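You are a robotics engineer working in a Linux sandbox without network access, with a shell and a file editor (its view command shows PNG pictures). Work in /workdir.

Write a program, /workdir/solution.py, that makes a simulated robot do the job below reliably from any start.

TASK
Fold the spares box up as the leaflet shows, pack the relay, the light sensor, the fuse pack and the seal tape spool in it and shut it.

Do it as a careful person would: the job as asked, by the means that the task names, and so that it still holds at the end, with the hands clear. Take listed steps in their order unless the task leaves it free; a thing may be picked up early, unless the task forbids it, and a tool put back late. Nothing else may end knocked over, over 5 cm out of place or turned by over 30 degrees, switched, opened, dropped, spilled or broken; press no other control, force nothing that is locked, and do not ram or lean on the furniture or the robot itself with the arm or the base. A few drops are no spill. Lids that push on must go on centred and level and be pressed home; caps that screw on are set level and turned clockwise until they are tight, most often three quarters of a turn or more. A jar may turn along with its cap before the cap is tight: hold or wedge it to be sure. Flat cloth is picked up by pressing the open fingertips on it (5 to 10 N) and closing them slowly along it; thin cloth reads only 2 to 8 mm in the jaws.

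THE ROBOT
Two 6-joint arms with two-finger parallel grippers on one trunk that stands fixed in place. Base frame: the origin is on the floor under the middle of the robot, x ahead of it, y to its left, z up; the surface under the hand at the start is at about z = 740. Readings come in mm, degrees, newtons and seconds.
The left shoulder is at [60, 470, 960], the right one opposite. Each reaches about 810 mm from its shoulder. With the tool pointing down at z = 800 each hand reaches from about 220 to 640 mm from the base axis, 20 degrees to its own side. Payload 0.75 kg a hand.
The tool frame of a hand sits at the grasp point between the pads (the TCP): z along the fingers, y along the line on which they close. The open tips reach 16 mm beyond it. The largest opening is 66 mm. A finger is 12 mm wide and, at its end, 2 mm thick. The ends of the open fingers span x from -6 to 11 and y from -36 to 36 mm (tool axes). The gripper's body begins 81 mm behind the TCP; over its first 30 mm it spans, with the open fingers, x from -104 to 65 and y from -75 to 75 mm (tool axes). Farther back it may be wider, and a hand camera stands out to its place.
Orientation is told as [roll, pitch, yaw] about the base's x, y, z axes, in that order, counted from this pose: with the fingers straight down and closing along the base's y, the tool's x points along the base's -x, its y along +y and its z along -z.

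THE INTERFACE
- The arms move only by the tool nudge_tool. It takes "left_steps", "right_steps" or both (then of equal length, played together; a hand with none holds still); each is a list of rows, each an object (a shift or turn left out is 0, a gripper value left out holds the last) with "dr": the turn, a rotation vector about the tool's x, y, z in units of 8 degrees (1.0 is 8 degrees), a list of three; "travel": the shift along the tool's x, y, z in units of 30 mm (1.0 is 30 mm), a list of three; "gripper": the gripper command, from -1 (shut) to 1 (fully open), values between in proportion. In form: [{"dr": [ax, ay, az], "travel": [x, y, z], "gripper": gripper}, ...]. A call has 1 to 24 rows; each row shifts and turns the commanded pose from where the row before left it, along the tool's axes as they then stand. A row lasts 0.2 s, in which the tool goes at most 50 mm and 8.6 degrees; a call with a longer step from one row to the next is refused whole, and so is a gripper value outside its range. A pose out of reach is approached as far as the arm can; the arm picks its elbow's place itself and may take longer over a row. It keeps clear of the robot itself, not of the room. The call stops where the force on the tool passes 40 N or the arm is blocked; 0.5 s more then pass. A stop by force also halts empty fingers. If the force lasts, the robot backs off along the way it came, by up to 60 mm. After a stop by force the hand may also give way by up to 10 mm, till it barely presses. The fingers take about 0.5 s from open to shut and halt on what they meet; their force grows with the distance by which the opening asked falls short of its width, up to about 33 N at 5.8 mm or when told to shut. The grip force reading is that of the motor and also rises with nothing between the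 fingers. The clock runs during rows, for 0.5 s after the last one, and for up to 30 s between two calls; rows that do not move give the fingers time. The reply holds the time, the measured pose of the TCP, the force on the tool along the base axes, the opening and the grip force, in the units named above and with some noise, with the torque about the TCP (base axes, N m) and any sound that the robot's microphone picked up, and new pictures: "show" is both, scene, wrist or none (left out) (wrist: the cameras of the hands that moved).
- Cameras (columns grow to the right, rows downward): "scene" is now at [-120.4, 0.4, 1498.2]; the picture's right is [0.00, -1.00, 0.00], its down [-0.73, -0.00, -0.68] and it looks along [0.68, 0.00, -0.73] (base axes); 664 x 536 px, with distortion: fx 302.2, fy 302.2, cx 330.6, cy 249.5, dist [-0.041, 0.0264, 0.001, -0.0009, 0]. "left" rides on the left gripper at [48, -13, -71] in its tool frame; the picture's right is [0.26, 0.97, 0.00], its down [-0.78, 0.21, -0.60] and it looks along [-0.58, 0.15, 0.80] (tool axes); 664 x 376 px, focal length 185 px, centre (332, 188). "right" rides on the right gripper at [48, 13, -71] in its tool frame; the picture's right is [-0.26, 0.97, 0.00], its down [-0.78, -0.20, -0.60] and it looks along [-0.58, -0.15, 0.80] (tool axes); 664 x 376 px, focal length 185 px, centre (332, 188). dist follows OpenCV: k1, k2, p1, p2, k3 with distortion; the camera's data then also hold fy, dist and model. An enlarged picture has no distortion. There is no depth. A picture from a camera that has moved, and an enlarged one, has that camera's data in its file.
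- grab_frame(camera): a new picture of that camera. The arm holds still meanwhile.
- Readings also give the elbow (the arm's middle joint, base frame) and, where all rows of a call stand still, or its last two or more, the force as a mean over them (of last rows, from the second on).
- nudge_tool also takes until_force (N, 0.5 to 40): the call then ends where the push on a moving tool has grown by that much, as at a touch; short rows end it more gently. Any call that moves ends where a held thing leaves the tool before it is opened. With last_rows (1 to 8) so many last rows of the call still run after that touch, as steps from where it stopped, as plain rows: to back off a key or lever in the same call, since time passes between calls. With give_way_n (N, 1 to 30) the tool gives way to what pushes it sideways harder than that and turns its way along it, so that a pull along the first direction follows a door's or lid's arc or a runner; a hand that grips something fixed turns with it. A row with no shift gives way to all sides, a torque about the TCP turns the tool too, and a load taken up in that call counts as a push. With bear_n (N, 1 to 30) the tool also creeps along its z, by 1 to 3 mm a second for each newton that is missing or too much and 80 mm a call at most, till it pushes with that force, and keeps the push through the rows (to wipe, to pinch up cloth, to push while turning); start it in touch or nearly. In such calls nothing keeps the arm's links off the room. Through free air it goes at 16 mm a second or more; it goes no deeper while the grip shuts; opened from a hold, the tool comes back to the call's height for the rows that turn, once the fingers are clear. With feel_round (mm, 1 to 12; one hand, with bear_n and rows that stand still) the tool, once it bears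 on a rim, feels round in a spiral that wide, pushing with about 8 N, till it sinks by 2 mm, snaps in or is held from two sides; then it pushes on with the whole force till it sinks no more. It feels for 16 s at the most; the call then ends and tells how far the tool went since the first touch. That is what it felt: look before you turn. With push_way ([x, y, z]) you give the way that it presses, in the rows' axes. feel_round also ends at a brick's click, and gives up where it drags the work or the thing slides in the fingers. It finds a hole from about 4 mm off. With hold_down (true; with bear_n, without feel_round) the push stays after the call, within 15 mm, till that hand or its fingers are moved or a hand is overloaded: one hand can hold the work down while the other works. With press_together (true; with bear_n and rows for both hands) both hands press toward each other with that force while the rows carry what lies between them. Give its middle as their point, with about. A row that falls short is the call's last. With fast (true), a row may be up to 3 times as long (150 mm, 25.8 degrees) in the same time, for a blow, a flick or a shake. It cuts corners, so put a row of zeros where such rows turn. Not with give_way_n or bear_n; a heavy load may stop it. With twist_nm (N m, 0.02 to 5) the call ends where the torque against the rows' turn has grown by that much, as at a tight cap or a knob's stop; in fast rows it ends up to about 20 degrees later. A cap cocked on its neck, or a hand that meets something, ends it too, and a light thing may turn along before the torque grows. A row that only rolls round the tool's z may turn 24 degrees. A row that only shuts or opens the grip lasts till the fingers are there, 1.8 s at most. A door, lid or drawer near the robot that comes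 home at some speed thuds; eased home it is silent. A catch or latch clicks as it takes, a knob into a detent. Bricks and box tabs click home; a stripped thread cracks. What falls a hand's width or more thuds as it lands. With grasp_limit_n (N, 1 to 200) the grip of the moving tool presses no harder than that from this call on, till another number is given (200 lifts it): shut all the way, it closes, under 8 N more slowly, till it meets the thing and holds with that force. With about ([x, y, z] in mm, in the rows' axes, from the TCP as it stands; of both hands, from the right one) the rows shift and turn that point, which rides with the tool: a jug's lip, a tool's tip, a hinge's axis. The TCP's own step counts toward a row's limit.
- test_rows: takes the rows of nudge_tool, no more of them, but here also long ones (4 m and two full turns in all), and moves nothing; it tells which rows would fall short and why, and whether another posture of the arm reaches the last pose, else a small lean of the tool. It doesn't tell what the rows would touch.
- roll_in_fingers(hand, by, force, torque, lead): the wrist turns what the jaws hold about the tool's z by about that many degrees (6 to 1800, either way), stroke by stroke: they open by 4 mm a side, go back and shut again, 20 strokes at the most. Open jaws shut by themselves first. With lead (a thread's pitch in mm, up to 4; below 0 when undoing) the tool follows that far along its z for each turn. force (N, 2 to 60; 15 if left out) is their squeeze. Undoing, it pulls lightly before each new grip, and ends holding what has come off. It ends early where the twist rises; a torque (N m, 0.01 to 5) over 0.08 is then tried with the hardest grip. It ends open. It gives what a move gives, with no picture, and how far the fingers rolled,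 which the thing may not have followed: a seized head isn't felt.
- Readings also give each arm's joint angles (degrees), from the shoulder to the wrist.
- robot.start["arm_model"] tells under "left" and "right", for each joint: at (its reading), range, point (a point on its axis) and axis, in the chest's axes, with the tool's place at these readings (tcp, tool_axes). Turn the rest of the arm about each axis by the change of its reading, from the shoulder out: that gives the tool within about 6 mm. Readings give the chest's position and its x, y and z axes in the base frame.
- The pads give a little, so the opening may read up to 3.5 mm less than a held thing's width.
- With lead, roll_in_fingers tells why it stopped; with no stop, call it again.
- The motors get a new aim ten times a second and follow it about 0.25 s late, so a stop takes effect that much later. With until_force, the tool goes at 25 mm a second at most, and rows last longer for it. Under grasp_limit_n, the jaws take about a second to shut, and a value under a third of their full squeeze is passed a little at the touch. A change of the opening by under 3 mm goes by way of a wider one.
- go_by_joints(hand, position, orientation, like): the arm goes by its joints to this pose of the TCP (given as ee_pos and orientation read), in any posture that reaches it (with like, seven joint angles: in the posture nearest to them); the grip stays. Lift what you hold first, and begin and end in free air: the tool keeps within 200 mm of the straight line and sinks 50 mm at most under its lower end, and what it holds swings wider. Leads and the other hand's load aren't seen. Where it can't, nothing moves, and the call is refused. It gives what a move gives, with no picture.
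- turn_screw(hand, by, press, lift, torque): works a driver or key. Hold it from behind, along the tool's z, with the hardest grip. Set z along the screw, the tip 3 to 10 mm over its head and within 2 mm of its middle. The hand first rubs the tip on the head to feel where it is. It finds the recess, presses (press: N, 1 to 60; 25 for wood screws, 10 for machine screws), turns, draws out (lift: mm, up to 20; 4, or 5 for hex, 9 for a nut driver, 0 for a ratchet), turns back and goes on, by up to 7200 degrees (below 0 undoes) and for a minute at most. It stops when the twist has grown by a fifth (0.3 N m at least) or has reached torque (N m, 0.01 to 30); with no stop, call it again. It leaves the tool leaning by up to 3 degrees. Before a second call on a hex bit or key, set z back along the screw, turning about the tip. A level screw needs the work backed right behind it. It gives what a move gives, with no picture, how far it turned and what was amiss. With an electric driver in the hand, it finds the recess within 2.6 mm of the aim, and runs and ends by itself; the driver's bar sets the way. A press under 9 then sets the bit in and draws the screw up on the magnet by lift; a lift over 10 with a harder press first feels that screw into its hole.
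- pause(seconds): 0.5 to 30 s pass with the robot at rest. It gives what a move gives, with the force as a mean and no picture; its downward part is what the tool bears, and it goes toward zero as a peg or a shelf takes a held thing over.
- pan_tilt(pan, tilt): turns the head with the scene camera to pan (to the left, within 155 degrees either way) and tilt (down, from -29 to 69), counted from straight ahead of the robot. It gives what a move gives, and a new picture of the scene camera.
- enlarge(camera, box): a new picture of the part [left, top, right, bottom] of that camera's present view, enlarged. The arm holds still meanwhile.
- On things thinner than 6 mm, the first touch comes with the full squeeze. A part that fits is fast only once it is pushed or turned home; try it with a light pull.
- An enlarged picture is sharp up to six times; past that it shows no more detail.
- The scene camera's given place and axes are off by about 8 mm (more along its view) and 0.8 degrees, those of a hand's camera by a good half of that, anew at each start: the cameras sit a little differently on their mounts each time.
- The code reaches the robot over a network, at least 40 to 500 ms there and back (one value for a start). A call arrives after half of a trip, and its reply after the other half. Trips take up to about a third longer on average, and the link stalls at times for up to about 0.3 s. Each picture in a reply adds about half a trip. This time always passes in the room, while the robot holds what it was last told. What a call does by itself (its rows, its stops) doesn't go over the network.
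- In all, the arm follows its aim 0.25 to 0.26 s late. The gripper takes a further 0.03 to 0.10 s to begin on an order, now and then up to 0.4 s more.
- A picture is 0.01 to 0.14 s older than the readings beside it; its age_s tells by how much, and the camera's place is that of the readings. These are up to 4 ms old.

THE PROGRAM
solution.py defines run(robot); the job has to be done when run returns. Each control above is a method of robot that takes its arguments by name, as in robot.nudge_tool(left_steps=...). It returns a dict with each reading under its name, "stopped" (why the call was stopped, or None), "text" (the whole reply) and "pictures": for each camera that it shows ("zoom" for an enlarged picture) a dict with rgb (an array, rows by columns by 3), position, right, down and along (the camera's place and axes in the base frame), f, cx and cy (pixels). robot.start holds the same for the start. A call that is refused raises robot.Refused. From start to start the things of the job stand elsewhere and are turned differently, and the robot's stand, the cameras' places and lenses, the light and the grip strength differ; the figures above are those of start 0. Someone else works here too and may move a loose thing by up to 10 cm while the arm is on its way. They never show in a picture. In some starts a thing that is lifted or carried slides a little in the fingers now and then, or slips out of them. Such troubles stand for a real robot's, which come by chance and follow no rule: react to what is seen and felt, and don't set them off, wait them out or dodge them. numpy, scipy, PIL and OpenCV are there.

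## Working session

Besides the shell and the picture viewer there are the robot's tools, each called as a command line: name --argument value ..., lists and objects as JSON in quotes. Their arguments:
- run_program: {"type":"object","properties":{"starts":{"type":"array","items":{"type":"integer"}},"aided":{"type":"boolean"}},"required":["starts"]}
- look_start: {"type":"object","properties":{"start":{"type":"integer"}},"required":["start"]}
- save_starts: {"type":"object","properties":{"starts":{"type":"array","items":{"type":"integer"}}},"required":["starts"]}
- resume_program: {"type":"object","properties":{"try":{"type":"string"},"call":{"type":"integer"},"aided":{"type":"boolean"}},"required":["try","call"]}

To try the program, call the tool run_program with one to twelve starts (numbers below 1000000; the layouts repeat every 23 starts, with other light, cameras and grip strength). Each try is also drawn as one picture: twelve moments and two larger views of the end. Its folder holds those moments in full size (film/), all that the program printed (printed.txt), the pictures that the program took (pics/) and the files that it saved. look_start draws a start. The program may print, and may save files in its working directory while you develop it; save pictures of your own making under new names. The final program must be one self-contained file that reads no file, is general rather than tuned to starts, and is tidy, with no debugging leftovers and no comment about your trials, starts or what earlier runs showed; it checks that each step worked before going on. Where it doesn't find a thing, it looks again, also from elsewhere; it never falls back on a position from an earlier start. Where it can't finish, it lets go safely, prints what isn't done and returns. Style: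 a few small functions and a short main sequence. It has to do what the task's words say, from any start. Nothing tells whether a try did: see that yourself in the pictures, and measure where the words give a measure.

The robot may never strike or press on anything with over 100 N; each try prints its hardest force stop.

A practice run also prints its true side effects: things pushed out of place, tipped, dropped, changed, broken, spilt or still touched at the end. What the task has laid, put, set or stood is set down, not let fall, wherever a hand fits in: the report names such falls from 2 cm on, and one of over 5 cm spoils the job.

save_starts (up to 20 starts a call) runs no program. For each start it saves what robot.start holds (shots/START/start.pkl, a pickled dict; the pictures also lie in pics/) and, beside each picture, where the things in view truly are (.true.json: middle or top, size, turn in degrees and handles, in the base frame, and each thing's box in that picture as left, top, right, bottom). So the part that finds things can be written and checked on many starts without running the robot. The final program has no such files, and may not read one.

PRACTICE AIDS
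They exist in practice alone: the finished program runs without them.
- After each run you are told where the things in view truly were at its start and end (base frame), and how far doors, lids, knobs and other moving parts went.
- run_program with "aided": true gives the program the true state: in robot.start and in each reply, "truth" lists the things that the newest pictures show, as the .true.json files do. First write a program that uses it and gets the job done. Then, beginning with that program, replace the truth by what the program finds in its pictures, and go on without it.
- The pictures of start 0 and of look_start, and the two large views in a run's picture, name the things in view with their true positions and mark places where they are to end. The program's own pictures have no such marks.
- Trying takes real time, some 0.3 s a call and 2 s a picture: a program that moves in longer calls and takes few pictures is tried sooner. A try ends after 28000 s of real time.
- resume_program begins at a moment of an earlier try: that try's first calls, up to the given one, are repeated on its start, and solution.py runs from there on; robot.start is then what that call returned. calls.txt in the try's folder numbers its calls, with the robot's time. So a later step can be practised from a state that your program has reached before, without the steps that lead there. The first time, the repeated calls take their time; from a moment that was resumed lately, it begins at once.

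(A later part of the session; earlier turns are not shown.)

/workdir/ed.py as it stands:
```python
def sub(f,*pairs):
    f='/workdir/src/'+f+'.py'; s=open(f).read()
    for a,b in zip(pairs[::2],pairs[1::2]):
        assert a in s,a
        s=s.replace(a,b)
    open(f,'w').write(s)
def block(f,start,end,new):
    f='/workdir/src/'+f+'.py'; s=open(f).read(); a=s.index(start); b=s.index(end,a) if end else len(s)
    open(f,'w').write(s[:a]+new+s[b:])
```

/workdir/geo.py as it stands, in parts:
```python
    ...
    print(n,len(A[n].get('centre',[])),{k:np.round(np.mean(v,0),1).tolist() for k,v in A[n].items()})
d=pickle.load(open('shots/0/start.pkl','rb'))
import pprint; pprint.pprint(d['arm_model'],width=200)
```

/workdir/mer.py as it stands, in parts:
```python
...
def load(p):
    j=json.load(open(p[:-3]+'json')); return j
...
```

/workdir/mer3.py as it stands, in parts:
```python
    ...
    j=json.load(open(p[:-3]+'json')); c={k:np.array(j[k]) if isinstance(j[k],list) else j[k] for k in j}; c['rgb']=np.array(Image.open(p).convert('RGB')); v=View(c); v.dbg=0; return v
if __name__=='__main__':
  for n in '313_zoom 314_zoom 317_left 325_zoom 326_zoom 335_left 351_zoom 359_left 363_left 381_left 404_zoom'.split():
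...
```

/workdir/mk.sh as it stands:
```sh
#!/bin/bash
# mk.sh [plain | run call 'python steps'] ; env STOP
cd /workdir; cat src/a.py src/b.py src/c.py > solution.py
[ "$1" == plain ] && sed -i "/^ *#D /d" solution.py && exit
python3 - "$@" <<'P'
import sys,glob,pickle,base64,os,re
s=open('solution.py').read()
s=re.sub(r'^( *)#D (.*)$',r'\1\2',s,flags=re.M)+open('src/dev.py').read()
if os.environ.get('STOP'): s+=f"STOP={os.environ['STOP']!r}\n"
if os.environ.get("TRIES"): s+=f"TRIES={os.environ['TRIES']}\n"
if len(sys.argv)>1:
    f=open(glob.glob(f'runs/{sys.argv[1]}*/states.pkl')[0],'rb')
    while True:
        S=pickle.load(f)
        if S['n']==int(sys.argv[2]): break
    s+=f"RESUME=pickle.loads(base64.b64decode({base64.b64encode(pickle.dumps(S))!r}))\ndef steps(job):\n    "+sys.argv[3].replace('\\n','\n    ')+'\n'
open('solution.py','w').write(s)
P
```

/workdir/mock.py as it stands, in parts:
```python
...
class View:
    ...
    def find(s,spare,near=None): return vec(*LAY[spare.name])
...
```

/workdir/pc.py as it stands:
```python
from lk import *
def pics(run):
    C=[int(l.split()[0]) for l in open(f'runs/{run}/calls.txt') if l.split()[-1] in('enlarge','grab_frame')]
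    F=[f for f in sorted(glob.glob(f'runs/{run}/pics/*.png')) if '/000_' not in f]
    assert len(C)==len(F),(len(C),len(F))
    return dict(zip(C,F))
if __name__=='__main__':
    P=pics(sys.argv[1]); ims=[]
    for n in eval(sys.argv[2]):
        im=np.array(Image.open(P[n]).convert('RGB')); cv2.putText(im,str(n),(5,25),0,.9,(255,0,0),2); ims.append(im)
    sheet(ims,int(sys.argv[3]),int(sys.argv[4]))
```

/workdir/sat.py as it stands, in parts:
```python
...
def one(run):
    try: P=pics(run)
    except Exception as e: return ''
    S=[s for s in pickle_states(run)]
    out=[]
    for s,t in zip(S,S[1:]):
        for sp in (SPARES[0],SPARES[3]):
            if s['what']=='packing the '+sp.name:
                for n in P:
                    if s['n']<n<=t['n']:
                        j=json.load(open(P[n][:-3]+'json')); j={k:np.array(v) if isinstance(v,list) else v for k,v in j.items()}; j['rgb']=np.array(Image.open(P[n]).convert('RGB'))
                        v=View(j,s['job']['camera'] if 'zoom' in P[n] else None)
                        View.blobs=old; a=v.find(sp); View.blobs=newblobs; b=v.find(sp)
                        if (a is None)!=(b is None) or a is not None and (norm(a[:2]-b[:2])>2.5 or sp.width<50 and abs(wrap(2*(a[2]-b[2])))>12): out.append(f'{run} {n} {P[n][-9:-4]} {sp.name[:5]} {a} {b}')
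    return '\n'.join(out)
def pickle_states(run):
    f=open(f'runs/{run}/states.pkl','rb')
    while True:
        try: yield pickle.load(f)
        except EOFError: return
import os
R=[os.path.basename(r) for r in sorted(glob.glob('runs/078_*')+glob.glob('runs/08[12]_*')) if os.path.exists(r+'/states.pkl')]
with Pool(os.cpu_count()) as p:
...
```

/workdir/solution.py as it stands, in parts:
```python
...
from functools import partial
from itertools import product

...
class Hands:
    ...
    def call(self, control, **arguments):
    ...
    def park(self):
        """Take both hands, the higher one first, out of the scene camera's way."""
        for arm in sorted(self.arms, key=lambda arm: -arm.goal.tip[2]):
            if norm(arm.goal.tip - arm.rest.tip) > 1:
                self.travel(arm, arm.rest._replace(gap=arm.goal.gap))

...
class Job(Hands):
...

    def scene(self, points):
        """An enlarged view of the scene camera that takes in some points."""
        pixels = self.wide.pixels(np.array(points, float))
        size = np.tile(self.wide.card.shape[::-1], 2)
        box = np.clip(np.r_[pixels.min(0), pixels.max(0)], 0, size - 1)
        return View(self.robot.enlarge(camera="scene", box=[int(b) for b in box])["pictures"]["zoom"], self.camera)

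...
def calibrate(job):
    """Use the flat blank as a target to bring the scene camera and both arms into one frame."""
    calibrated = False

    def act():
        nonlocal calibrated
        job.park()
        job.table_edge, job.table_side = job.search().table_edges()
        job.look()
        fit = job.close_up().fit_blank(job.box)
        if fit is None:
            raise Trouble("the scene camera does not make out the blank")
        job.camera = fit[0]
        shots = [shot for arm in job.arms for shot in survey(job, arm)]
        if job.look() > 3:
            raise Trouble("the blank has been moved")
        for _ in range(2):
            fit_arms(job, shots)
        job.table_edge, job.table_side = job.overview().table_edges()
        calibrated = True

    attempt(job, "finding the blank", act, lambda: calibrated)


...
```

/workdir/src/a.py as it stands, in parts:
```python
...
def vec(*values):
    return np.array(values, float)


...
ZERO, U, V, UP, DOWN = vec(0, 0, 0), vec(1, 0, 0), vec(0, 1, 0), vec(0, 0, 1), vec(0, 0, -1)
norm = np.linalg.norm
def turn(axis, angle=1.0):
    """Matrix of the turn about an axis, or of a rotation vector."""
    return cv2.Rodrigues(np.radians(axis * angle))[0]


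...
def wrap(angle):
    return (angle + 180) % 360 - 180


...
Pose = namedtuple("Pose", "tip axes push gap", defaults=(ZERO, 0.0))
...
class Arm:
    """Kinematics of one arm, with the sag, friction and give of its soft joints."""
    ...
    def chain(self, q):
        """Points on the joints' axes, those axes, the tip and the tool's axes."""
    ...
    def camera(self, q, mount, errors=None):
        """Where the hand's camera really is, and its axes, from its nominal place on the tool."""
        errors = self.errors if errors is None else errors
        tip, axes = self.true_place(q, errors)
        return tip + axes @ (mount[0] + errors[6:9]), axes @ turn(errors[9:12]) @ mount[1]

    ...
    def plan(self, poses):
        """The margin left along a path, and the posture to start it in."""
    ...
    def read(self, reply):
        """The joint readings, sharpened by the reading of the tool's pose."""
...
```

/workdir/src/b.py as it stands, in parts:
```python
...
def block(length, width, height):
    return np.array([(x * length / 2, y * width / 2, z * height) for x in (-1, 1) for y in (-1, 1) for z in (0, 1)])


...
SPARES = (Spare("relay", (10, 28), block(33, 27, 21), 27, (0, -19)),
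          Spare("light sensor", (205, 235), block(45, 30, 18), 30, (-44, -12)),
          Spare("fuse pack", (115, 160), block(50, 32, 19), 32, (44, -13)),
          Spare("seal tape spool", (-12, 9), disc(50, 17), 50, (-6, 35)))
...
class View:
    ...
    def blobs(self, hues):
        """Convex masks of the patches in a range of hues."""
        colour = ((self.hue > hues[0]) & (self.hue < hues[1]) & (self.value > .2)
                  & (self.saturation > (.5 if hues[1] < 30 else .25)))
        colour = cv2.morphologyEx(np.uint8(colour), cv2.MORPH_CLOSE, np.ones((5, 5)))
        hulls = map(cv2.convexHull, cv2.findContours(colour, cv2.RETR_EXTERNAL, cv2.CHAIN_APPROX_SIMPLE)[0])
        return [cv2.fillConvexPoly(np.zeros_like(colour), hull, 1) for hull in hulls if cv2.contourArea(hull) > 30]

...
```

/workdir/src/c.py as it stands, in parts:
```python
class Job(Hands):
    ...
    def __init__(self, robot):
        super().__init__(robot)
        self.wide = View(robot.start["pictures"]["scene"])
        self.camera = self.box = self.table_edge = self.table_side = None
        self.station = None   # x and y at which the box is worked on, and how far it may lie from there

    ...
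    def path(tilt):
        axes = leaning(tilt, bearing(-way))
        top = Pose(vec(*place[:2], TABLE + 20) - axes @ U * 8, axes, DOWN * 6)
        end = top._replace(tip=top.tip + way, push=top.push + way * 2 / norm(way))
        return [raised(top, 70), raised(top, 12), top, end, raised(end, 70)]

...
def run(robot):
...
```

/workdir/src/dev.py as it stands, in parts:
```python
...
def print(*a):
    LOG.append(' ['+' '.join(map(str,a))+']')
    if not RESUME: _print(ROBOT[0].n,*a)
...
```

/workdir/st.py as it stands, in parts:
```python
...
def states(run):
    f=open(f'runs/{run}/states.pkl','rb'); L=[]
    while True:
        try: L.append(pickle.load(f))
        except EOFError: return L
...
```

View /workdir/pics/m.png

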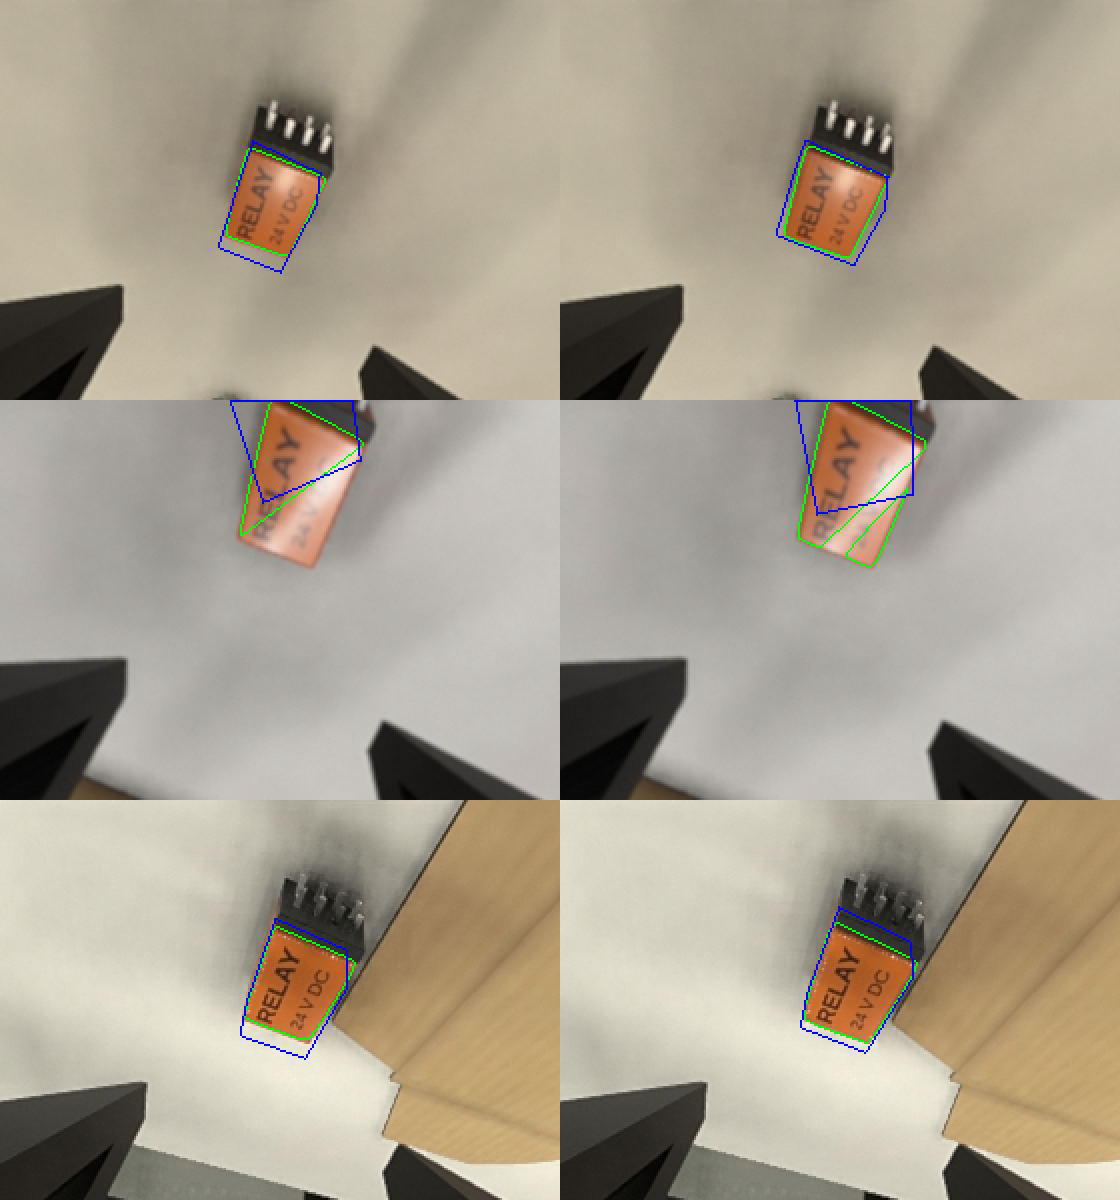

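```bash
cd /workdir && cat > sat3.py <<'P'
exec(open('sat.py').read().split('def one')[0])
import os
LAYS=pickle.load(open('lay.pkl','rb'))
def pickle_states(run):
    f=open(f'runs/{run}/states.pkl','rb')
    while True:
        try: yield pickle.load(f)
        except EOFError: return
st0=pickle.load(open('shots/0/start.pkl','rb')); MOUNT={}
for a in Arm('left',1),Arm('right',-1):
    tip,ax=a.chain(a.read(st0))[2:]; v=View(st0['pictures'][a.name]); MOUNT[a.name]=ax.T@(v.position-tip),ax.T@v.axes
def wristview(f,S):
    j=json.load(open(f[:-3]+'json')); j={k:np.array(v) if isinstance(v,list) else v for k,v in j.items()}; j['rgb']=np.array(Image.open(f).convert('RGB'))
    if 'zoom' in f: return View(j,S['job']['camera'])
    v=View(j); i=int('right' in f[-10:]); a=Arm(('left','right')[i],(1,-1)[i]); m=MOUNT[a.name]
    ax=v.axes@np.linalg.inv(m[1]); u,_,w=np.linalg.svd(ax); ax=u@w; q=a.plan([Pose(v.position-ax@m[0],ax)])[1]
    a.errors=S['arms'][i]['errors']; v.position,v.axes=a.camera(q,m); return v
def one(run):
    P=pics(run); S=list(pickle_states(run)); out=[]; N=int(run.split('start')[1])%23
    for s,t in zip(S,S[1:]):
        for sp in SPARES:
            if s['what']=='packing the '+sp.name and sp.name in sys.argv[1:]:
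                ns=[n for n in P if s['n']<n<=t['n']]
                for n in ns[:2]:
                    v=wristview(P[n],s); T=vec(*LAYS[N][sp.name]); r=[]
                    for f in old,newblobs:
                        View.blobs=f; a=v.find(sp); r.append(vec(99,99,99) if a is None else vec(*(turn(UP,-T[2])@vec(*(a[:2]-T[:2]-s['job']['off'][:2]),0))[:2],wrap(2*(a[2]-T[2]))/2))
                    out.append((run,n,P[n][-9:-4],sp.name,*r))
    return out
if __name__=='__main__':
  R=[os.path.basename(r) for r in sorted(glob.glob('runs/078_*')+glob.glob('runs/08[12]_*')) if os.path.exists(r+'/states.pkl')]
  with Pool(2) as p: O=sum(p.map(one,R),[])
  for z in True,False:
    A=[o for o in O if ('zoom' in o[2])==z and norm(o[5][:2])<30]
    for k in 4,5:
        X=np.array([o[k] for o in A]); print('zoom' if z else 'wrist',k,len(A),np.median(X,0),np.percentile(abs(X-np.median(X,0)),[50,90,100],axis=0).round().tolist())
    for o in A:
        if max(abs(o[4][2]),abs(o[5][2]))>15: print(*o)
P
time python3 sat3.py relay
```

```text
zoom 4 34 [-2.1 -1.  -0.7] [[3.0, 3.0, 4.0], [7.0, 11.0, 14.0], [20.0, 21.0, 25.0]]
zoom 5 34 [-2.6 -0.4  0.7] [[3.0, 2.0, 3.0], [6.0, 11.0, 7.0], [17.0, 20.0, 14.0]]
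081_start61 277 _zoom relay [ -8.2   4.2 -19.6] [-8.3  4.1 -6.8]
082_start77 270 _zoom relay [-8.   4.1 24.1] [-7.7  3.4 -4.6]
082_start95 273 _zoom relay [-6.5 -1.1 17.6] [-4.9 -0.3  6.9]
wrist 4 34 [-5.7 -0.6  0.3] [[4.0, 2.0, 1.0], [7.0, 11.0, 5.0], [77.0, 213.0, 61.0]]
wrist 5 34 [-6.   0.1 -0.2] [[3.0, 2.0, 1.0], [5.0, 12.0, 3.0], [11.0, 20.0, 8.0]]
082_start79 295 _left relay [  71.4 -213.2  -60.5] [-9.9 18.9 -7.4]
real	0m22.688s
user	0m37.086s
sys	0m0.747s
```

```bash
cd /workdir && python3 sat3.py "seal tape spool" | grep -v "seal tape"; python3 - <<'P'
from ed import *
block('b','    def blobs(self, hues):','        colour = cv2.morphologyEx','''    def blobs(self, hues):
        """Convex masks of the patches in a range of hues; near the card's hue they have to be more vivid."""
        vivid = self.saturation > np.interp(self.hue, (21, 25, 60, 100), (.3, .5, .5, .25))
        colour = (self.hue > hues[0]) & (self.hue < hues[1]) & (self.value > .2) & vivid
''')
P
sed -n '/def blobs/,/def find/p' src/b.py
```

```text
zoom 4 31 [-1.1  0.4 13.8] [[2.0, 1.0, 36.0], [4.0, 2.0, 67.0], [5.0, 7.0, 82.0]]
zoom 5 31 [-1.5  0.4  9.7] [[2.0, 1.0, 42.0], [4.0, 2.0, 71.0], [6.0, 8.0, 82.0]]
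wrist 4 31 [-1.  -0.2  3.1] [[2.0, 1.0, 40.0], [4.0, 7.0, 67.0], [7.0, 8.0, 77.0]]
wrist 5 31 [-1.2 -0.4  4.9] [[2.0, 1.0, 38.0], [4.0, 7.0, 67.0], [7.0, 9.0, 80.0]]
    def blobs(self, hues):
        """Convex masks of the patches in a range of hues; near the card's hue they have to be more vivid."""
        vivid = self.saturation > np.interp(self.hue, (21, 25, 60, 100), (.3, .5, .5, .25))
        colour = (self.hue > hues[0]) & (self.hue < hues[1]) & (self.value > .2) & vivid
        colour = cv2.morphologyEx(np.uint8(colour), cv2.MORPH_CLOSE, np.ones((5, 5)))
        hulls = map(cv2.convexHull, cv2.findContours(colour, cv2.RETR_EXTERNAL, cv2.CHAIN_APPROX_SIMPLE)[0])
        return [cv2.fillConvexPoly(np.zeros_like(colour), hull, 1) for hull in hulls if cv2.contourArea(hull) > 30]

    def find(self, spare, near=None):
```

```bash
cd /workdir && python3 - <<'P'
from ed import *
sub('c','''    def scene(self, points):''','''    def turn_head(self, pan):
        """Begin afresh from another standpoint of the scene camera."""
        self.call("pan_tilt", pan=pan, tilt=47)
        self.wide, self.camera, self.box = View(self.reply["pictures"]["scene"]), None, None

    def scene(self, points):''',
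'''    calibrated = False

    def act():
        nonlocal calibrated
        job.park()
''','''    calibrated, pans = False, cycle((8, -8))

    def act():
        nonlocal calibrated
        job.park()
        if job.box is not None:
            job.turn_head(next(pans))
''')
sub('a','from itertools import product','from itertools import cycle, product')
P
./mk.sh; cat >> solution.py <<'P'
_fb=View.fit_blank; FAILS=[0]
def _fail(v,b):
    FAILS[0]-=1
    return None if FAILS[0]>=0 else _fb(v,b)
View.fit_blank=_fail
_run2=run
def run(robot):
    FAILS[0]=1+int(abs(robot.start['left_ee_pos'][0]*10))%2
    _run2(robot)
P
```

```text
(no output)
```

run_program --starts '[78,81,82,83,84,85]' --aided true

```text
start 78: the program ran to its end; ended at 1274 s after 583 calls; force stops 1, the hardest at 40 N; side effects: none; picture: runs/083_start78/film.png
truly, at the start (base frame, mm): spares box middle [469.0, 86.0, 741.0], turned 149.0 degrees; relay middle [366.0, 324.0, 750.0], turned 112.0 degrees; spares box inside top [468.0, 84.0, 743.0], turned 149.0 degrees; light sensor middle [654.0, 343.0, 749.0], turned 145.0 degrees; fuse pack middle [595.0, -365.0, 749.0], turned -83.0 degrees; seal tape spool middle [375.0, -349.0, 748.0], turned 9.0 degrees; spares box lid flap middle [329.0, -148.0, 741.0], turned to 0.0 degrees (shut 90.0, open 0.0); spares box lid middle [374.0, -74.0, 741.0], turned to 0.0 degrees (shut 90.0, open 0.0); spares box right lid wing middle [286.0, -25.0, 741.0], turned to 0.0 degrees (shut 90.0, open 0.0); spares box right side middle [374.0, 143.0, 741.0], turned to 0.0 degrees (shut 90.0, open 0.0); spares box right front ear middle [425.0, 226.0, 741.0], turned to -0.0 degrees (shut 90.0, open 0.0); spares box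 left lid wing middle [458.0, -128.0, 741.0], turned to 0.0 degrees (shut 90.0, open 0.0); spares box back wall middle [420.0, 4.0, 741.0], turned to -0.0 degrees (shut 90.0, open 0.0); spares box right back ear middle [326.0, 61.0, 741.0], turned to 0.0 degrees (shut 90.0, open 0.0); spares box front wall middle [519.0, 168.0, 741.0], turned to -0.0 degrees (shut 90.0, open 0.0); spares box wall top middle [533.0, 192.0, 741.0], turned to -0.0 degrees (shut 90.0, open 0.0)
truly, at the end (base frame, mm): spares box middle [410.0, 20.0, 741.0], turned -169.0 degrees; spares box inside top [410.0, 18.0, 743.0], turned -169.0 degrees; light sensor middle [447.0, 45.0, 752.0], turned 99.0 degrees; spares box wall top middle [397.0, 87.0, 789.0], turned to 92.4 degrees (shut 90.0, open 0.0); spares box front wall middle [396.0, 90.0, 766.0], turned to 89.4 degrees (shut 90.0, open 0.0); spares box right front ear middle [341.0, 76.0, 766.0], turned to 89.6 degrees (shut 90.0, open 0.0); spares box lid flap middle [398.0, 79.0, 769.0], turned to 86.7 degrees (shut 90.0, open 0.0); spares box inner wall middle [398.0, 83.0, 766.0], turned to 86.7 degrees (shut 90.0, open 0.0); spares box lid middle [411.0, 13.0, 789.0], turned to 92.9 degrees (shut 90.0, open 0.0); spares box back wall middle [424.0, -52.0, 766.0], turned to 87.6 degrees (shut 90.0, open 0.0); spares box right lid wing middle [332.0, 0.0, 771.0], turned to 94.5 degrees (shut 90.0, open 0.0); spares box right side middle [325.0, 3.0, 766.0], turned to 89.8 degrees (shut 90.0, open 0.0); spares box left lid wing middle [487.0, 30.0, 771.0], turned to 102.9 degrees (shut 90.0, open 0.0); spares box left side middle [494.0, 36.0, 766.0], turned to 91.1 degrees (shut 90.0, open 0.0)
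truly, parts that move: spares box lid flap turns from 90 (shut) to 0 (open) degrees: 0 at the start, 0 to 139.1 on the way, 86.7 at the end; spares box lid turns from 90 (shut) to 0 (open) degrees: 0 at the start, -1.1 to 93.6 on the way, 92.9 at the end; spares box right lid wing turns from 90 (shut) to 0 (open) degrees: 0 at the start, 0 to 162.9 on the way, 94.5 at the end; spares box right side turns from 90 (shut) to 0 (open) degrees: 0 at the start, 0 to 159.2 on the way, 89.8 at the end; spares box right front ear turns from 90 (shut) to 0 (open) degrees: -0 at the start, -73.4 to 166 on the way, 89.6 at the end; spares box left lid wing turns from 90 (shut) to 0 (open) degrees: 0 at the start, 0 to 172 on the way, 102.9 at the end; spares box back wall turns from 90 (shut) to 0 (open) degrees: -0 at the start, -0.9 to 90.7 on the way, 87.6 at the end; spares box right back ear turns from 90 (shut) to 0 (open) degrees: 0 at the start, -73.4 to 167.5 on the way, 91.6 at the end
5 finding the blank: the scene camera does not make out the blank
9 finding the blank: not yet
13 finding the blank: the scene camera does not make out the blank
17 finding the blank: not yet
278 locking the front wall: stopped in row 6 (right hand): the force on the tool passed its limit at 40 N
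284 locking the front wall: not yet
294 locking the front wall: stopped in row 6 (left hand): the held thing left the tool; the commanded pose is now the measured one
300 locking the front wall: not yet
321 locking the front wall: not yet
583 The box is folded, packed and shut.
583 calls 1268 s

start 81: the program ran to its end; ended at 1189 s after 531 calls; force stops 0; side effects: none; picture: runs/083_start81/film.png
truly, at the start (base frame, mm): spares box middle [407.0, 50.0, 741.0], turned -162.0 degrees; relay middle [303.0, 290.0, 750.0], turned 164.0 degrees; spares box inside top [407.0, 49.0, 743.0], turned -162.0 degrees; light sensor middle [389.0, 335.0, 749.0], turned -69.0 degrees; fuse pack middle [549.0, -311.0, 749.0], turned -9.0 degrees; seal tape spool middle [321.0, -372.0, 748.0], turned 14.0 degrees; spares box right back ear middle [332.0, -75.0, 741.0], turned to 0.0 degrees (shut 90.0, open 0.0); spares box right lid wing middle [371.0, -161.0, 741.0], turned to 0.0 degrees (shut 90.0, open 0.0); spares box back wall middle [437.0, -41.0, 741.0], turned to -0.0 degrees (shut 90.0, open 0.0); spares box lid middle [465.0, -126.0, 741.0], turned to -0.0 degrees (shut 90.0, open 0.0); spares box right side middle [302.0, 16.0, 741.0], turned to 0.0 degrees (shut 90.0, open 0.0); spares box lid flap middle [492.0, -208.0, 741.0], turned to 0.0 degrees (shut 90.0, open 0.0); spares box left lid wing middle [561.0, -98.0, 741.0], turned to 0.0 degrees (shut 90.0, open 0.0); spares box left back ear middle [541.0, -5.0, 741.0], turned to 0.0 degrees (shut 90.0, open 0.0); spares box right front ear middle [271.0, 108.0, 741.0], turned to -0.0 degrees (shut 90.0, open 0.0); spares box front wall middle [377.0, 141.0, 741.0], turned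 to -0.0 degrees (shut 90.0, open 0.0)
truly, at the end (base frame, mm): spares box middle [429.0, 9.0, 741.0], turned -169.0 degrees; spares box inside top [429.0, 7.0, 743.0], turned -169.0 degrees; light sensor middle [469.0, 26.0, 752.0], turned -79.0 degrees; fuse pack middle [387.0, 10.0, 752.0], turned -79.0 degrees; spares box wall top middle [415.0, 76.0, 789.0], turned to 92.6 degrees (shut 90.0, open 0.0); spares box right front ear middle [359.0, 65.0, 766.0], turned to 89.6 degrees (shut 90.0, open 0.0); spares box right back ear middle [383.0, -70.0, 766.0], turned to 90.5 degrees (shut 90.0, open 0.0); spares box front wall middle [415.0, 79.0, 766.0], turned to 89.4 degrees (shut 90.0, open 0.0); spares box lid flap middle [417.0, 68.0, 770.0], turned to 87.2 degrees (shut 90.0, open 0.0); spares box inner wall middle [416.0, 72.0, 766.0], turned to 86.5 degrees (shut 90.0, open 0.0); spares box back wall middle [443.0, -63.0, 766.0], turned to 87.5 degrees (shut 90.0, open 0.0); spares box right lid wing middle [351.0, -11.0, 772.0], turned to 96.6 degrees (shut 90.0, open 0.0); spares box lid middle [430.0, 2.0, 790.0], turned to 92.4 degrees (shut 90.0, open 0.0); spares box right side middle [344.0, -8.0, 766.0], turned to 89.7 degrees (shut 90.0, open 0.0); spares box left back ear middle [500.0, -47.0, 766.0], turned to 90.0 degrees (shut 90.0, open 0.0); spares box left lid wing middle [506.0, 20.0, 772.0], turned to 102.8 degrees (shut 90.0, open 0.0)
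truly, parts that move: spares box right back ear turns from 90 (shut) to 0 (open) degrees: 0 at the start, -64.6 to 163.5 on the way, 90.5 at the end; spares box right lid wing turns from 90 (shut) to 0 (open) degrees: 0 at the start, 0 to 162.8 on the way, 96.6 at the end; spares box back wall turns from 90 (shut) to 0 (open) degrees: -0 at the start, -0.9 to 90.5 on the way, 87.5 at the end; spares box lid turns from 90 (shut) to 0 (open) degrees: -0 at the start, -1.3 to 93 on the way, 92.4 at the end; spares box right side turns from 90 (shut) to 0 (open) degrees: 0 at the start, 0 to 156.5 on the way, 89.7 at the end; spares box lid flap turns from 90 (shut) to 0 (open) degrees: 0 at the start, 0 to 136 on the way, 87.2 at the end; spares box left lid wing turns from 90 (shut) to 0 (open) degrees: 0 at the start, 0 to 172 on the way, 102.8 at the end; spares box left back ear turns from 90 (shut) to 0 (open) degrees: 0 at the start, -57.6 to 164.6 on the way, 90 at the end
5 finding the blank: the scene camera does not make out the blank
7 finding the blank: not yet
11 finding the blank: the scene camera does not make out the blank
15 finding the blank: not yet
224 turning in the near back ear: stopped (right hand): the arm was blocked (hand on the other arm); the commanded pose is now the measured one
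531 The box is folded, packed and shut.
531 calls 1182 s

start 82: the program ran to its end; ended at 1242 s after 513 calls; force stops 0; side effects: none; picture: runs/083_start82/film.png
truly, at the start (base frame, mm): spares box middle [413.0, 71.0, 741.0], turned 158.0 degrees; relay middle [401.0, 355.0, 750.0], turned 63.0 degrees; spares box inside top [412.0, 70.0, 743.0], turned 158.0 degrees; light sensor middle [482.0, 299.0, 749.0], turned -78.0 degrees; fuse pack middle [361.0, -273.0, 749.0], turned 26.0 degrees; seal tape spool middle [518.0, -309.0, 748.0], turned -46.0 degrees; spares box right lid wing middle [249.0, -67.0, 741.0], turned to 0.0 degrees (shut 90.0, open 0.0); spares box lid middle [343.0, -101.0, 741.0], turned to 0.0 degrees (shut 90.0, open 0.0); spares box right back ear middle [275.0, 24.0, 741.0], turned to 0.0 degrees (shut 90.0, open 0.0); spares box right front ear middle [347.0, 203.0, 741.0], turned to -0.0 degrees (shut 90.0, open 0.0); spares box lid flap middle [311.0, -181.0, 741.0], turned to 0.0 degrees (shut 90.0, open 0.0); spares box back wall middle [377.0, -17.0, 741.0], turned to -0.0 degrees (shut 90.0, open 0.0); spares box wall top middle [459.0, 186.0, 741.0], turned to -0.0 degrees (shut 90.0, open 0.0); spares box inner wall middle [469.0, 210.0, 741.0], turned to 0.0 degrees (shut 90.0, open 0.0); spares box front wall middle [449.0, 160.0, 741.0], turned to -0.0 degrees (shut 90.0, open 0.0); spares box right side middle [310.0, 113.0, 741.0], turned to 0.0 degrees (shut 90.0, open 0.0)
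truly, at the end (base frame, mm): spares box middle [429.0, 6.0, 741.0], turned -169.0 degrees; spares box inside top [430.0, 4.0, 743.0], turned -169.0 degrees; light sensor middle [468.0, 26.0, 752.0], turned -80.0 degrees; seal tape spool middle [438.0, -25.0, 751.0], turned 57.0 degrees; spares box wall top middle [416.0, 73.0, 790.0], turned to 89.9 degrees (shut 90.0, open 0.0); spares box right back ear middle [384.0, -72.0, 766.0], turned to 92.1 degrees (shut 90.0, open 0.0); spares box right front ear middle [360.0, 62.0, 766.0], turned to 89.6 degrees (shut 90.0, open 0.0); spares box front wall middle [416.0, 76.0, 766.0], turned to 89.4 degrees (shut 90.0, open 0.0); spares box lid flap middle [418.0, 65.0, 770.0], turned to 87.3 degrees (shut 90.0, open 0.0); spares box inner wall middle [417.0, 69.0, 766.0], turned to 89.3 degrees (shut 90.0, open 0.0); spares box back wall middle [443.0, -65.0, 766.0], turned to 87.6 degrees (shut 90.0, open 0.0); spares box right lid wing middle [353.0, -13.0, 772.0], turned to 99.3 degrees (shut 90.0, open 0.0); spares box lid middle [431.0, -1.0, 790.0], turned to 92.3 degrees (shut 90.0, open 0.0); spares box right side middle [344.0, -11.0, 766.0], turned to 89.7 degrees (shut 90.0, open 0.0); spares box left back ear middle [501.0, -49.0, 766.0], turned to 92.0 degrees (shut 90.0, open 0.0); spares box left lid wing middle [507.0, 17.0, 772.0], turned to 102.9 degrees (shut 90.0, open 0.0)
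truly, parts that move: spares box right lid wing turns from 90 (shut) to 0 (open) degrees: 0 at the start, 0 to 166.4 on the way, 99.3 at the end; spares box lid turns from 90 (shut) to 0 (open) degrees: 0 at the start, -1.1 to 92.4 on the way, 92.3 at the end; spares box right back ear turns from 90 (shut) to 0 (open) degrees: 0 at the start, -75.9 to 166.4 on the way, 92.1 at the end; spares box right front ear turns from 90 (shut) to 0 (open) degrees: -0 at the start, -72.7 to 167.2 on the way, 89.6 at the end; spares box lid flap turns from 90 (shut) to 0 (open) degrees: 0 at the start, 0 to 138.6 on the way, 87.3 at the end; spares box back wall turns from 90 (shut) to 0 (open) degrees: -0 at the start, -0.8 to 90.5 on the way, 87.6 at the end; spares box wall top turns from 90 (shut) to 0 (open) degrees: -0 at the start, -0 to 97.4 on the way, 89.9 at the end; spares box inner wall turns from 90 (shut) to 0 (open) degrees: 0 at the start, 0 to 109.4 on the way, 89.3 at the end
5 finding the blank: the scene camera does not make out the blank
9 finding the blank: not yet
13 finding the blank: the scene camera does not make out the blank
17 finding the blank: not yet
513 The box is folded, packed and shut.
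513 calls 1234 s

start 83: the program ran to its end; ended at 1073 s after 584 calls; force stops 2, the hardest at 40 N; side effects: none; picture: runs/083_start83/film.png
truly, at the start (base frame, mm): spares box middle [441.0, 60.0, 741.0], turned -172.0 degrees; relay middle [364.0, 315.0, 750.0], turned -6.0 degrees; spares box inside top [441.0, 58.0, 743.0], turned -172.0 degrees; light sensor middle [571.0, 279.0, 749.0], turned 104.0 degrees; fuse pack middle [523.0, -368.0, 749.0], turned -173.0 degrees; seal tape spool middle [412.0, -331.0, 748.0], turned -111.0 degrees; spares box right lid wing middle [368.0, -141.0, 741.0], turned to 0.0 degrees (shut 90.0, open 0.0); spares box lid flap middle [479.0, -210.0, 741.0], turned to 0.0 degrees (shut 90.0, open 0.0); spares box lid middle [467.0, -124.0, 741.0], turned to -0.0 degrees (shut 90.0, open 0.0); spares box right front ear middle [317.0, 141.0, 741.0], turned to -0.0 degrees (shut 90.0, open 0.0); spares box right back ear middle [345.0, -50.0, 741.0], turned to 0.0 degrees (shut 90.0, open 0.0); spares box right side middle [331.0, 44.0, 741.0], turned to 0.0 degrees (shut 90.0, open 0.0); spares box back wall middle [454.0, -35.0, 741.0], turned to -0.0 degrees (shut 90.0, open 0.0); spares box front wall middle [427.0, 155.0, 741.0], turned to -0.0 degrees (shut 90.0, open 0.0); spares box wall top middle [423.0, 182.0, 741.0], turned to -0.0 degrees (shut 90.0, open 0.0); spares box left lid wing middle [566.0, -113.0, 741.0], turned to 0.0 degrees (shut 90.0, open 0.0)
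truly, at the end (base frame, mm): spares box middle [420.0, 25.0, 741.0], turned -171.0 degrees; spares box inside top [421.0, 24.0, 743.0], turned -171.0 degrees; light sensor middle [460.0, 47.0, 752.0], turned 100.0 degrees; fuse pack middle [375.0, 33.0, 752.0], turned -81.0 degrees; spares box wall top middle [410.0, 93.0, 789.0], turned to 91.6 degrees (shut 90.0, open 0.0); spares box right front ear middle [353.0, 84.0, 766.0], turned to 89.6 degrees (shut 90.0, open 0.0); spares box front wall middle [409.0, 96.0, 766.0], turned to 89.4 degrees (shut 90.0, open 0.0); spares box inner wall middle [410.0, 89.0, 766.0], turned to 87.5 degrees (shut 90.0, open 0.0); spares box lid flap middle [411.0, 85.0, 768.0], turned to 86.3 degrees (shut 90.0, open 0.0); spares box right back ear middle [373.0, -52.0, 766.0], turned to 89.8 degrees (shut 90.0, open 0.0); spares box lid middle [422.0, 18.0, 789.0], turned to 93.3 degrees (shut 90.0, open 0.0); spares box back wall middle [432.0, -46.0, 766.0], turned to 87.5 degrees (shut 90.0, open 0.0); spares box right lid wing middle [342.0, 8.0, 770.0], turned to 96.2 degrees (shut 90.0, open 0.0); spares box right side middle [335.0, 11.0, 766.0], turned to 89.7 degrees (shut 90.0, open 0.0); spares box left lid wing middle [498.0, 34.0, 771.0], turned to 102.6 degrees (shut 90.0, open 0.0); spares box left side middle [506.0, 39.0, 766.0], turned to 89.7 degrees (shut 90.0, open 0.0)
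truly, parts that move: spares box right lid wing turns from 90 (shut) to 0 (open) degrees: 0 at the start, 0 to 162.4 on the way, 96.2 at the end; spares box lid flap turns from 90 (shut) to 0 (open) degrees: 0 at the start, 0 to 136.1 on the way, 86.3 at the end; spares box lid turns from 90 (shut) to 0 (open) degrees: -0 at the start, -1.1 to 93.7 on the way, 93.3 at the end; spares box right front ear turns from 90 (shut) to 0 (open) degrees: -0 at the start, -30.6 to 164.3 on the way, 89.6 at the end; spares box right back ear turns from 90 (shut) to 0 (open) degrees: 0 at the start, -30.5 to 161.3 on the way, 89.8 at the end; spares box right side turns from 90 (shut) to 0 (open) degrees: 0 at the start, 0 to 147.4 on the way, 89.7 at the end; spares box back wall turns from 90 (shut) to 0 (open) degrees: -0 at the start, -0.5 to 90.5 on the way, 87.5 at the end; spares box front wall turns from 90 (shut) to 0 (open) degrees: -0 at the start, -0 to 91.3 on the way, 89.4 at the end
5 finding the blank: the scene camera does not make out the blank
8 finding the blank: not yet
277 locking the front wall: stopped in row 6 (right hand): the force on the tool passed its limit at 40 N
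283 locking the front wall: not yet
294 locking the front wall: stopped in row 6 (left hand): the held thing left the tool; the commanded pose is now the measured one
300 locking the front wall: not yet
321 locking the front wall: not yet
347 locking the front wall: stopped in row 9 (right hand): the force on the tool passed its limit at 40 N
584 The box is folded, packed and shut.
584 calls 1066 s

start 84: the program ran to its end; ended at 995 s after 522 calls; force stops 0; side effects: none; picture: runs/083_start84/film.png
truly, at the start (base frame, mm): spares box middle [408.0, -40.0, 741.0], turned -152.0 degrees; relay middle [467.0, 246.0, 750.0], turned -125.0 degrees; spares box inside top [409.0, -41.0, 743.0], turned -152.0 degrees; light sensor middle [611.0, 371.0, 749.0], turned 123.0 degrees; fuse pack middle [330.0, -331.0, 749.0], turned 8.0 degrees; seal tape spool middle [582.0, -360.0, 748.0], turned 39.0 degrees; spares box inner wall middle [338.0, 93.0, 741.0], turned to 0.0 degrees (shut 90.0, open 0.0); spares box wall top middle [350.0, 69.0, 741.0], turned to -0.0 degrees (shut 90.0, open 0.0); spares box front wall middle [363.0, 45.0, 741.0], turned to -0.0 degrees (shut 90.0, open 0.0); spares box left front ear middle [460.0, 98.0, 741.0], turned to -0.0 degrees (shut 90.0, open 0.0); spares box right front ear middle [265.0, -5.0, 741.0], turned to -0.0 degrees (shut 90.0, open 0.0); spares box right side middle [310.0, -92.0, 741.0], turned to 0.0 degrees (shut 90.0, open 0.0); spares box left side middle [506.0, 12.0, 741.0], turned to 0.0 degrees (shut 90.0, open 0.0); spares box right back ear middle [355.0, -176.0, 741.0], turned to 0.0 degrees (shut 90.0, open 0.0); spares box back wall middle [452.0, -125.0, 741.0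], turned to -0.0 degrees (shut 90.0, open 0.0); spares box right lid wing middle [408.0, -254.0, 741.0], turned to 0.0 degrees (shut 90.0, open 0.0)
truly, at the end (base frame, mm): spares box middle [417.0, 11.0, 741.0], turned -170.0 degrees; spares box inside top [417.0, 9.0, 743.0], turned -170.0 degrees; light sensor middle [455.0, 39.0, 752.0], turned 99.0 degrees; seal tape spool middle [427.0, -15.0, 751.0], turned 138.0 degrees; spares box wall top middle [405.0, 78.0, 790.0], turned to 85.4 degrees (shut 90.0, open 0.0); spares box right front ear middle [349.0, 68.0, 766.0], turned to 89.6 degrees (shut 90.0, open 0.0); spares box right back ear middle [370.0, -66.0, 766.0], turned to 91.8 degrees (shut 90.0, open 0.0); spares box front wall middle [404.0, 81.0, 766.0], turned to 89.4 degrees (shut 90.0, open 0.0); spares box inner wall middle [406.0, 74.0, 766.0], turned to 93.7 degrees (shut 90.0, open 0.0); spares box lid flap middle [406.0, 70.0, 764.0], turned to 85.1 degrees (shut 90.0, open 0.0); spares box back wall middle [430.0, -61.0, 766.0], turned to 87.7 degrees (shut 90.0, open 0.0); spares box right lid wing middle [340.0, -8.0, 769.0], turned to 97.6 degrees (shut 90.0, open 0.0); spares box lid middle [418.0, 4.0, 787.0], turned to 94.6 degrees (shut 90.0, open 0.0); spares box right side middle [332.0, -5.0, 766.0], turned to 89.8 degrees (shut 90.0, open 0.0); spares box left lid wing middle [495.0, 20.0, 769.0], turned to 102.5 degrees (shut 90.0, open 0.0)
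truly, parts that move: spares box inner wall turns from 90 (shut) to 0 (open) degrees: 0 at the start, 0 to 108.8 on the way, 93.7 at the end; spares box wall top turns from 90 (shut) to 0 (open) degrees: -0 at the start, -0 to 91.8 on the way, 85.4 at the end; spares box front wall turns from 90 (shut) to 0 (open) degrees: -0 at the start, -0 to 91.4 on the way, 89.4 at the end; spares box left front ear turns from 90 (shut) to 0 (open) degrees: -0 at the start, -31.7 to 164 on the way, 89.6 at the end; spares box right front ear turns from 90 (shut) to 0 (open) degrees: -0 at the start, -73.3 to 166.4 on the way, 89.6 at the end; spares box right side turns from 90 (shut) to 0 (open) degrees: 0 at the start, 0 to 160 on the way, 89.8 at the end; spares box left side turns from 90 (shut) to 0 (open) degrees: 0 at the start, 0 to 147.6 on the way, 89.7 at the end; spares box right back ear turns from 90 (shut) to 0 (open) degrees: 0 at the start, -75.8 to 164.1 on the way, 91.8 at the end
5 finding the blank: the scene camera does not make out the blank
8 finding the blank: not yet
522 The box is folded, packed and shut.
522 calls 989 s

start 85: the program ran to its end; ended at 992 s after 519 calls; force stops 0; side effects: none; picture: runs/083_start85/film.png
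truly, at the start (base frame, mm): spares box middle [453.0, 89.0, 741.0], turned 168.0 degrees; relay middle [302.0, 342.0, 750.0], turned -121.0 degrees; spares box inside top [453.0, 87.0, 743.0], turned 168.0 degrees; light sensor middle [267.0, 260.0, 749.0], turned 42.0 degrees; fuse pack middle [407.0, -278.0, 749.0], turned 84.0 degrees; seal tape spool middle [479.0, -380.0, 748.0], turned -108.0 degrees; spares box inner wall middle [483.0, 236.0, 741.0], turned to 0.0 degrees (shut 90.0, open 0.0); spares box wall top middle [478.0, 210.0, 741.0], turned to -0.0 degrees (shut 90.0, open 0.0); spares box right front ear middle [364.0, 207.0, 741.0], turned to -0.0 degrees (shut 90.0, open 0.0); spares box front wall middle [472.0, 183.0, 741.0], turned to -0.0 degrees (shut 90.0, open 0.0); spares box right side middle [344.0, 111.0, 741.0], turned to 0.0 degrees (shut 90.0, open 0.0); spares box left front ear middle [581.0, 162.0, 741.0], turned to -0.0 degrees (shut 90.0, open 0.0); spares box left side middle [561.0, 67.0, 741.0], turned to 0.0 degrees (shut 90.0, open 0.0); spares box right lid wing middle [317.0, -76.0, 741.0], turned to 0.0 degrees (shut 90.0, open 0.0); spares box right back ear middle [326.0, 18.0, 741.0], turned to 0.0 degrees (shut 90.0, open 0.0); spares box back wall middle [434.0, -5.0, 741.0], turned to -0.0 degrees (shut 90.0, open 0.0)
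truly, at the end (base frame, mm): spares box middle [416.0, 20.0, 741.0], turned -169.0 degrees; relay middle [415.0, 43.0, 753.0], turned -66.0 degrees; spares box inside top [416.0, 18.0, 743.0], turned -169.0 degrees; light sensor middle [452.0, 49.0, 752.0], turned 101.0 degrees; spares box wall top middle [402.0, 87.0, 789.0], turned to 92.4 degrees (shut 90.0, open 0.0); spares box right front ear middle [346.0, 76.0, 766.0], turned to 89.6 degrees (shut 90.0, open 0.0); spares box front wall middle [401.0, 90.0, 766.0], turned to 89.4 degrees (shut 90.0, open 0.0); spares box inner wall middle [403.0, 83.0, 766.0], turned to 86.7 degrees (shut 90.0, open 0.0); spares box lid flap middle [404.0, 79.0, 768.0], turned to 86.5 degrees (shut 90.0, open 0.0); spares box right back ear middle [371.0, -58.0, 766.0], turned to 91.1 degrees (shut 90.0, open 0.0); spares box back wall middle [430.0, -51.0, 766.0], turned to 87.6 degrees (shut 90.0, open 0.0); spares box lid middle [417.0, 13.0, 789.0], turned to 93.2 degrees (shut 90.0, open 0.0); spares box right lid wing middle [338.0, 0.0, 770.0], turned to 95.5 degrees (shut 90.0, open 0.0); spares box right side middle [331.0, 3.0, 766.0], turned to 89.8 degrees (shut 90.0, open 0.0); spares box left back ear middle [487.0, -35.0, 766.0], turned to 90.6 degrees (shut 90.0, open 0.0); spares box left lid wing middle [493.0, 31.0, 771.0], turned to 102.5 degrees (shut 90.0, open 0.0)
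truly, parts that move: spares box inner wall turns from 90 (shut) to 0 (open) degrees: 0 at the start, 0 to 110 on the way, 86.7 at the end; spares box wall top turns from 90 (shut) to 0 (open) degrees: -0 at the start, -0 to 97.4 on the way, 92.4 at the end; spares box right front ear turns from 90 (shut) to 0 (open) degrees: -0 at the start, -70.3 to 165.7 on the way, 89.6 at the end; spares box front wall turns from 90 (shut) to 0 (open) degrees: -0 at the start, -0 to 91.3 on the way, 89.4 at the end; spares box right side turns from 90 (shut) to 0 (open) degrees: 0 at the start, 0 to 159.9 on the way, 89.8 at the end; spares box left front ear turns from 90 (shut) to 0 (open) degrees: -0 at the start, -55.2 to 166.8 on the way, 89.6 at the end; spares box left side turns from 90 (shut) to 0 (open) degrees: 0 at the start, 0 to 155.1 on the way, 89.8 at the end; spares box right lid wing turns from 90 (shut) to 0 (open) degrees: 0 at the start, 0 to 160.7 on the way, 95.5 at the end
5 finding the blank: the scene camera does not make out the blank
8 finding the blank: not yet
12 finding the blank: the scene camera does not make out the blank
16 finding the blank: not yet
519 The box is folded, packed and shut.
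519 calls 986 s
```

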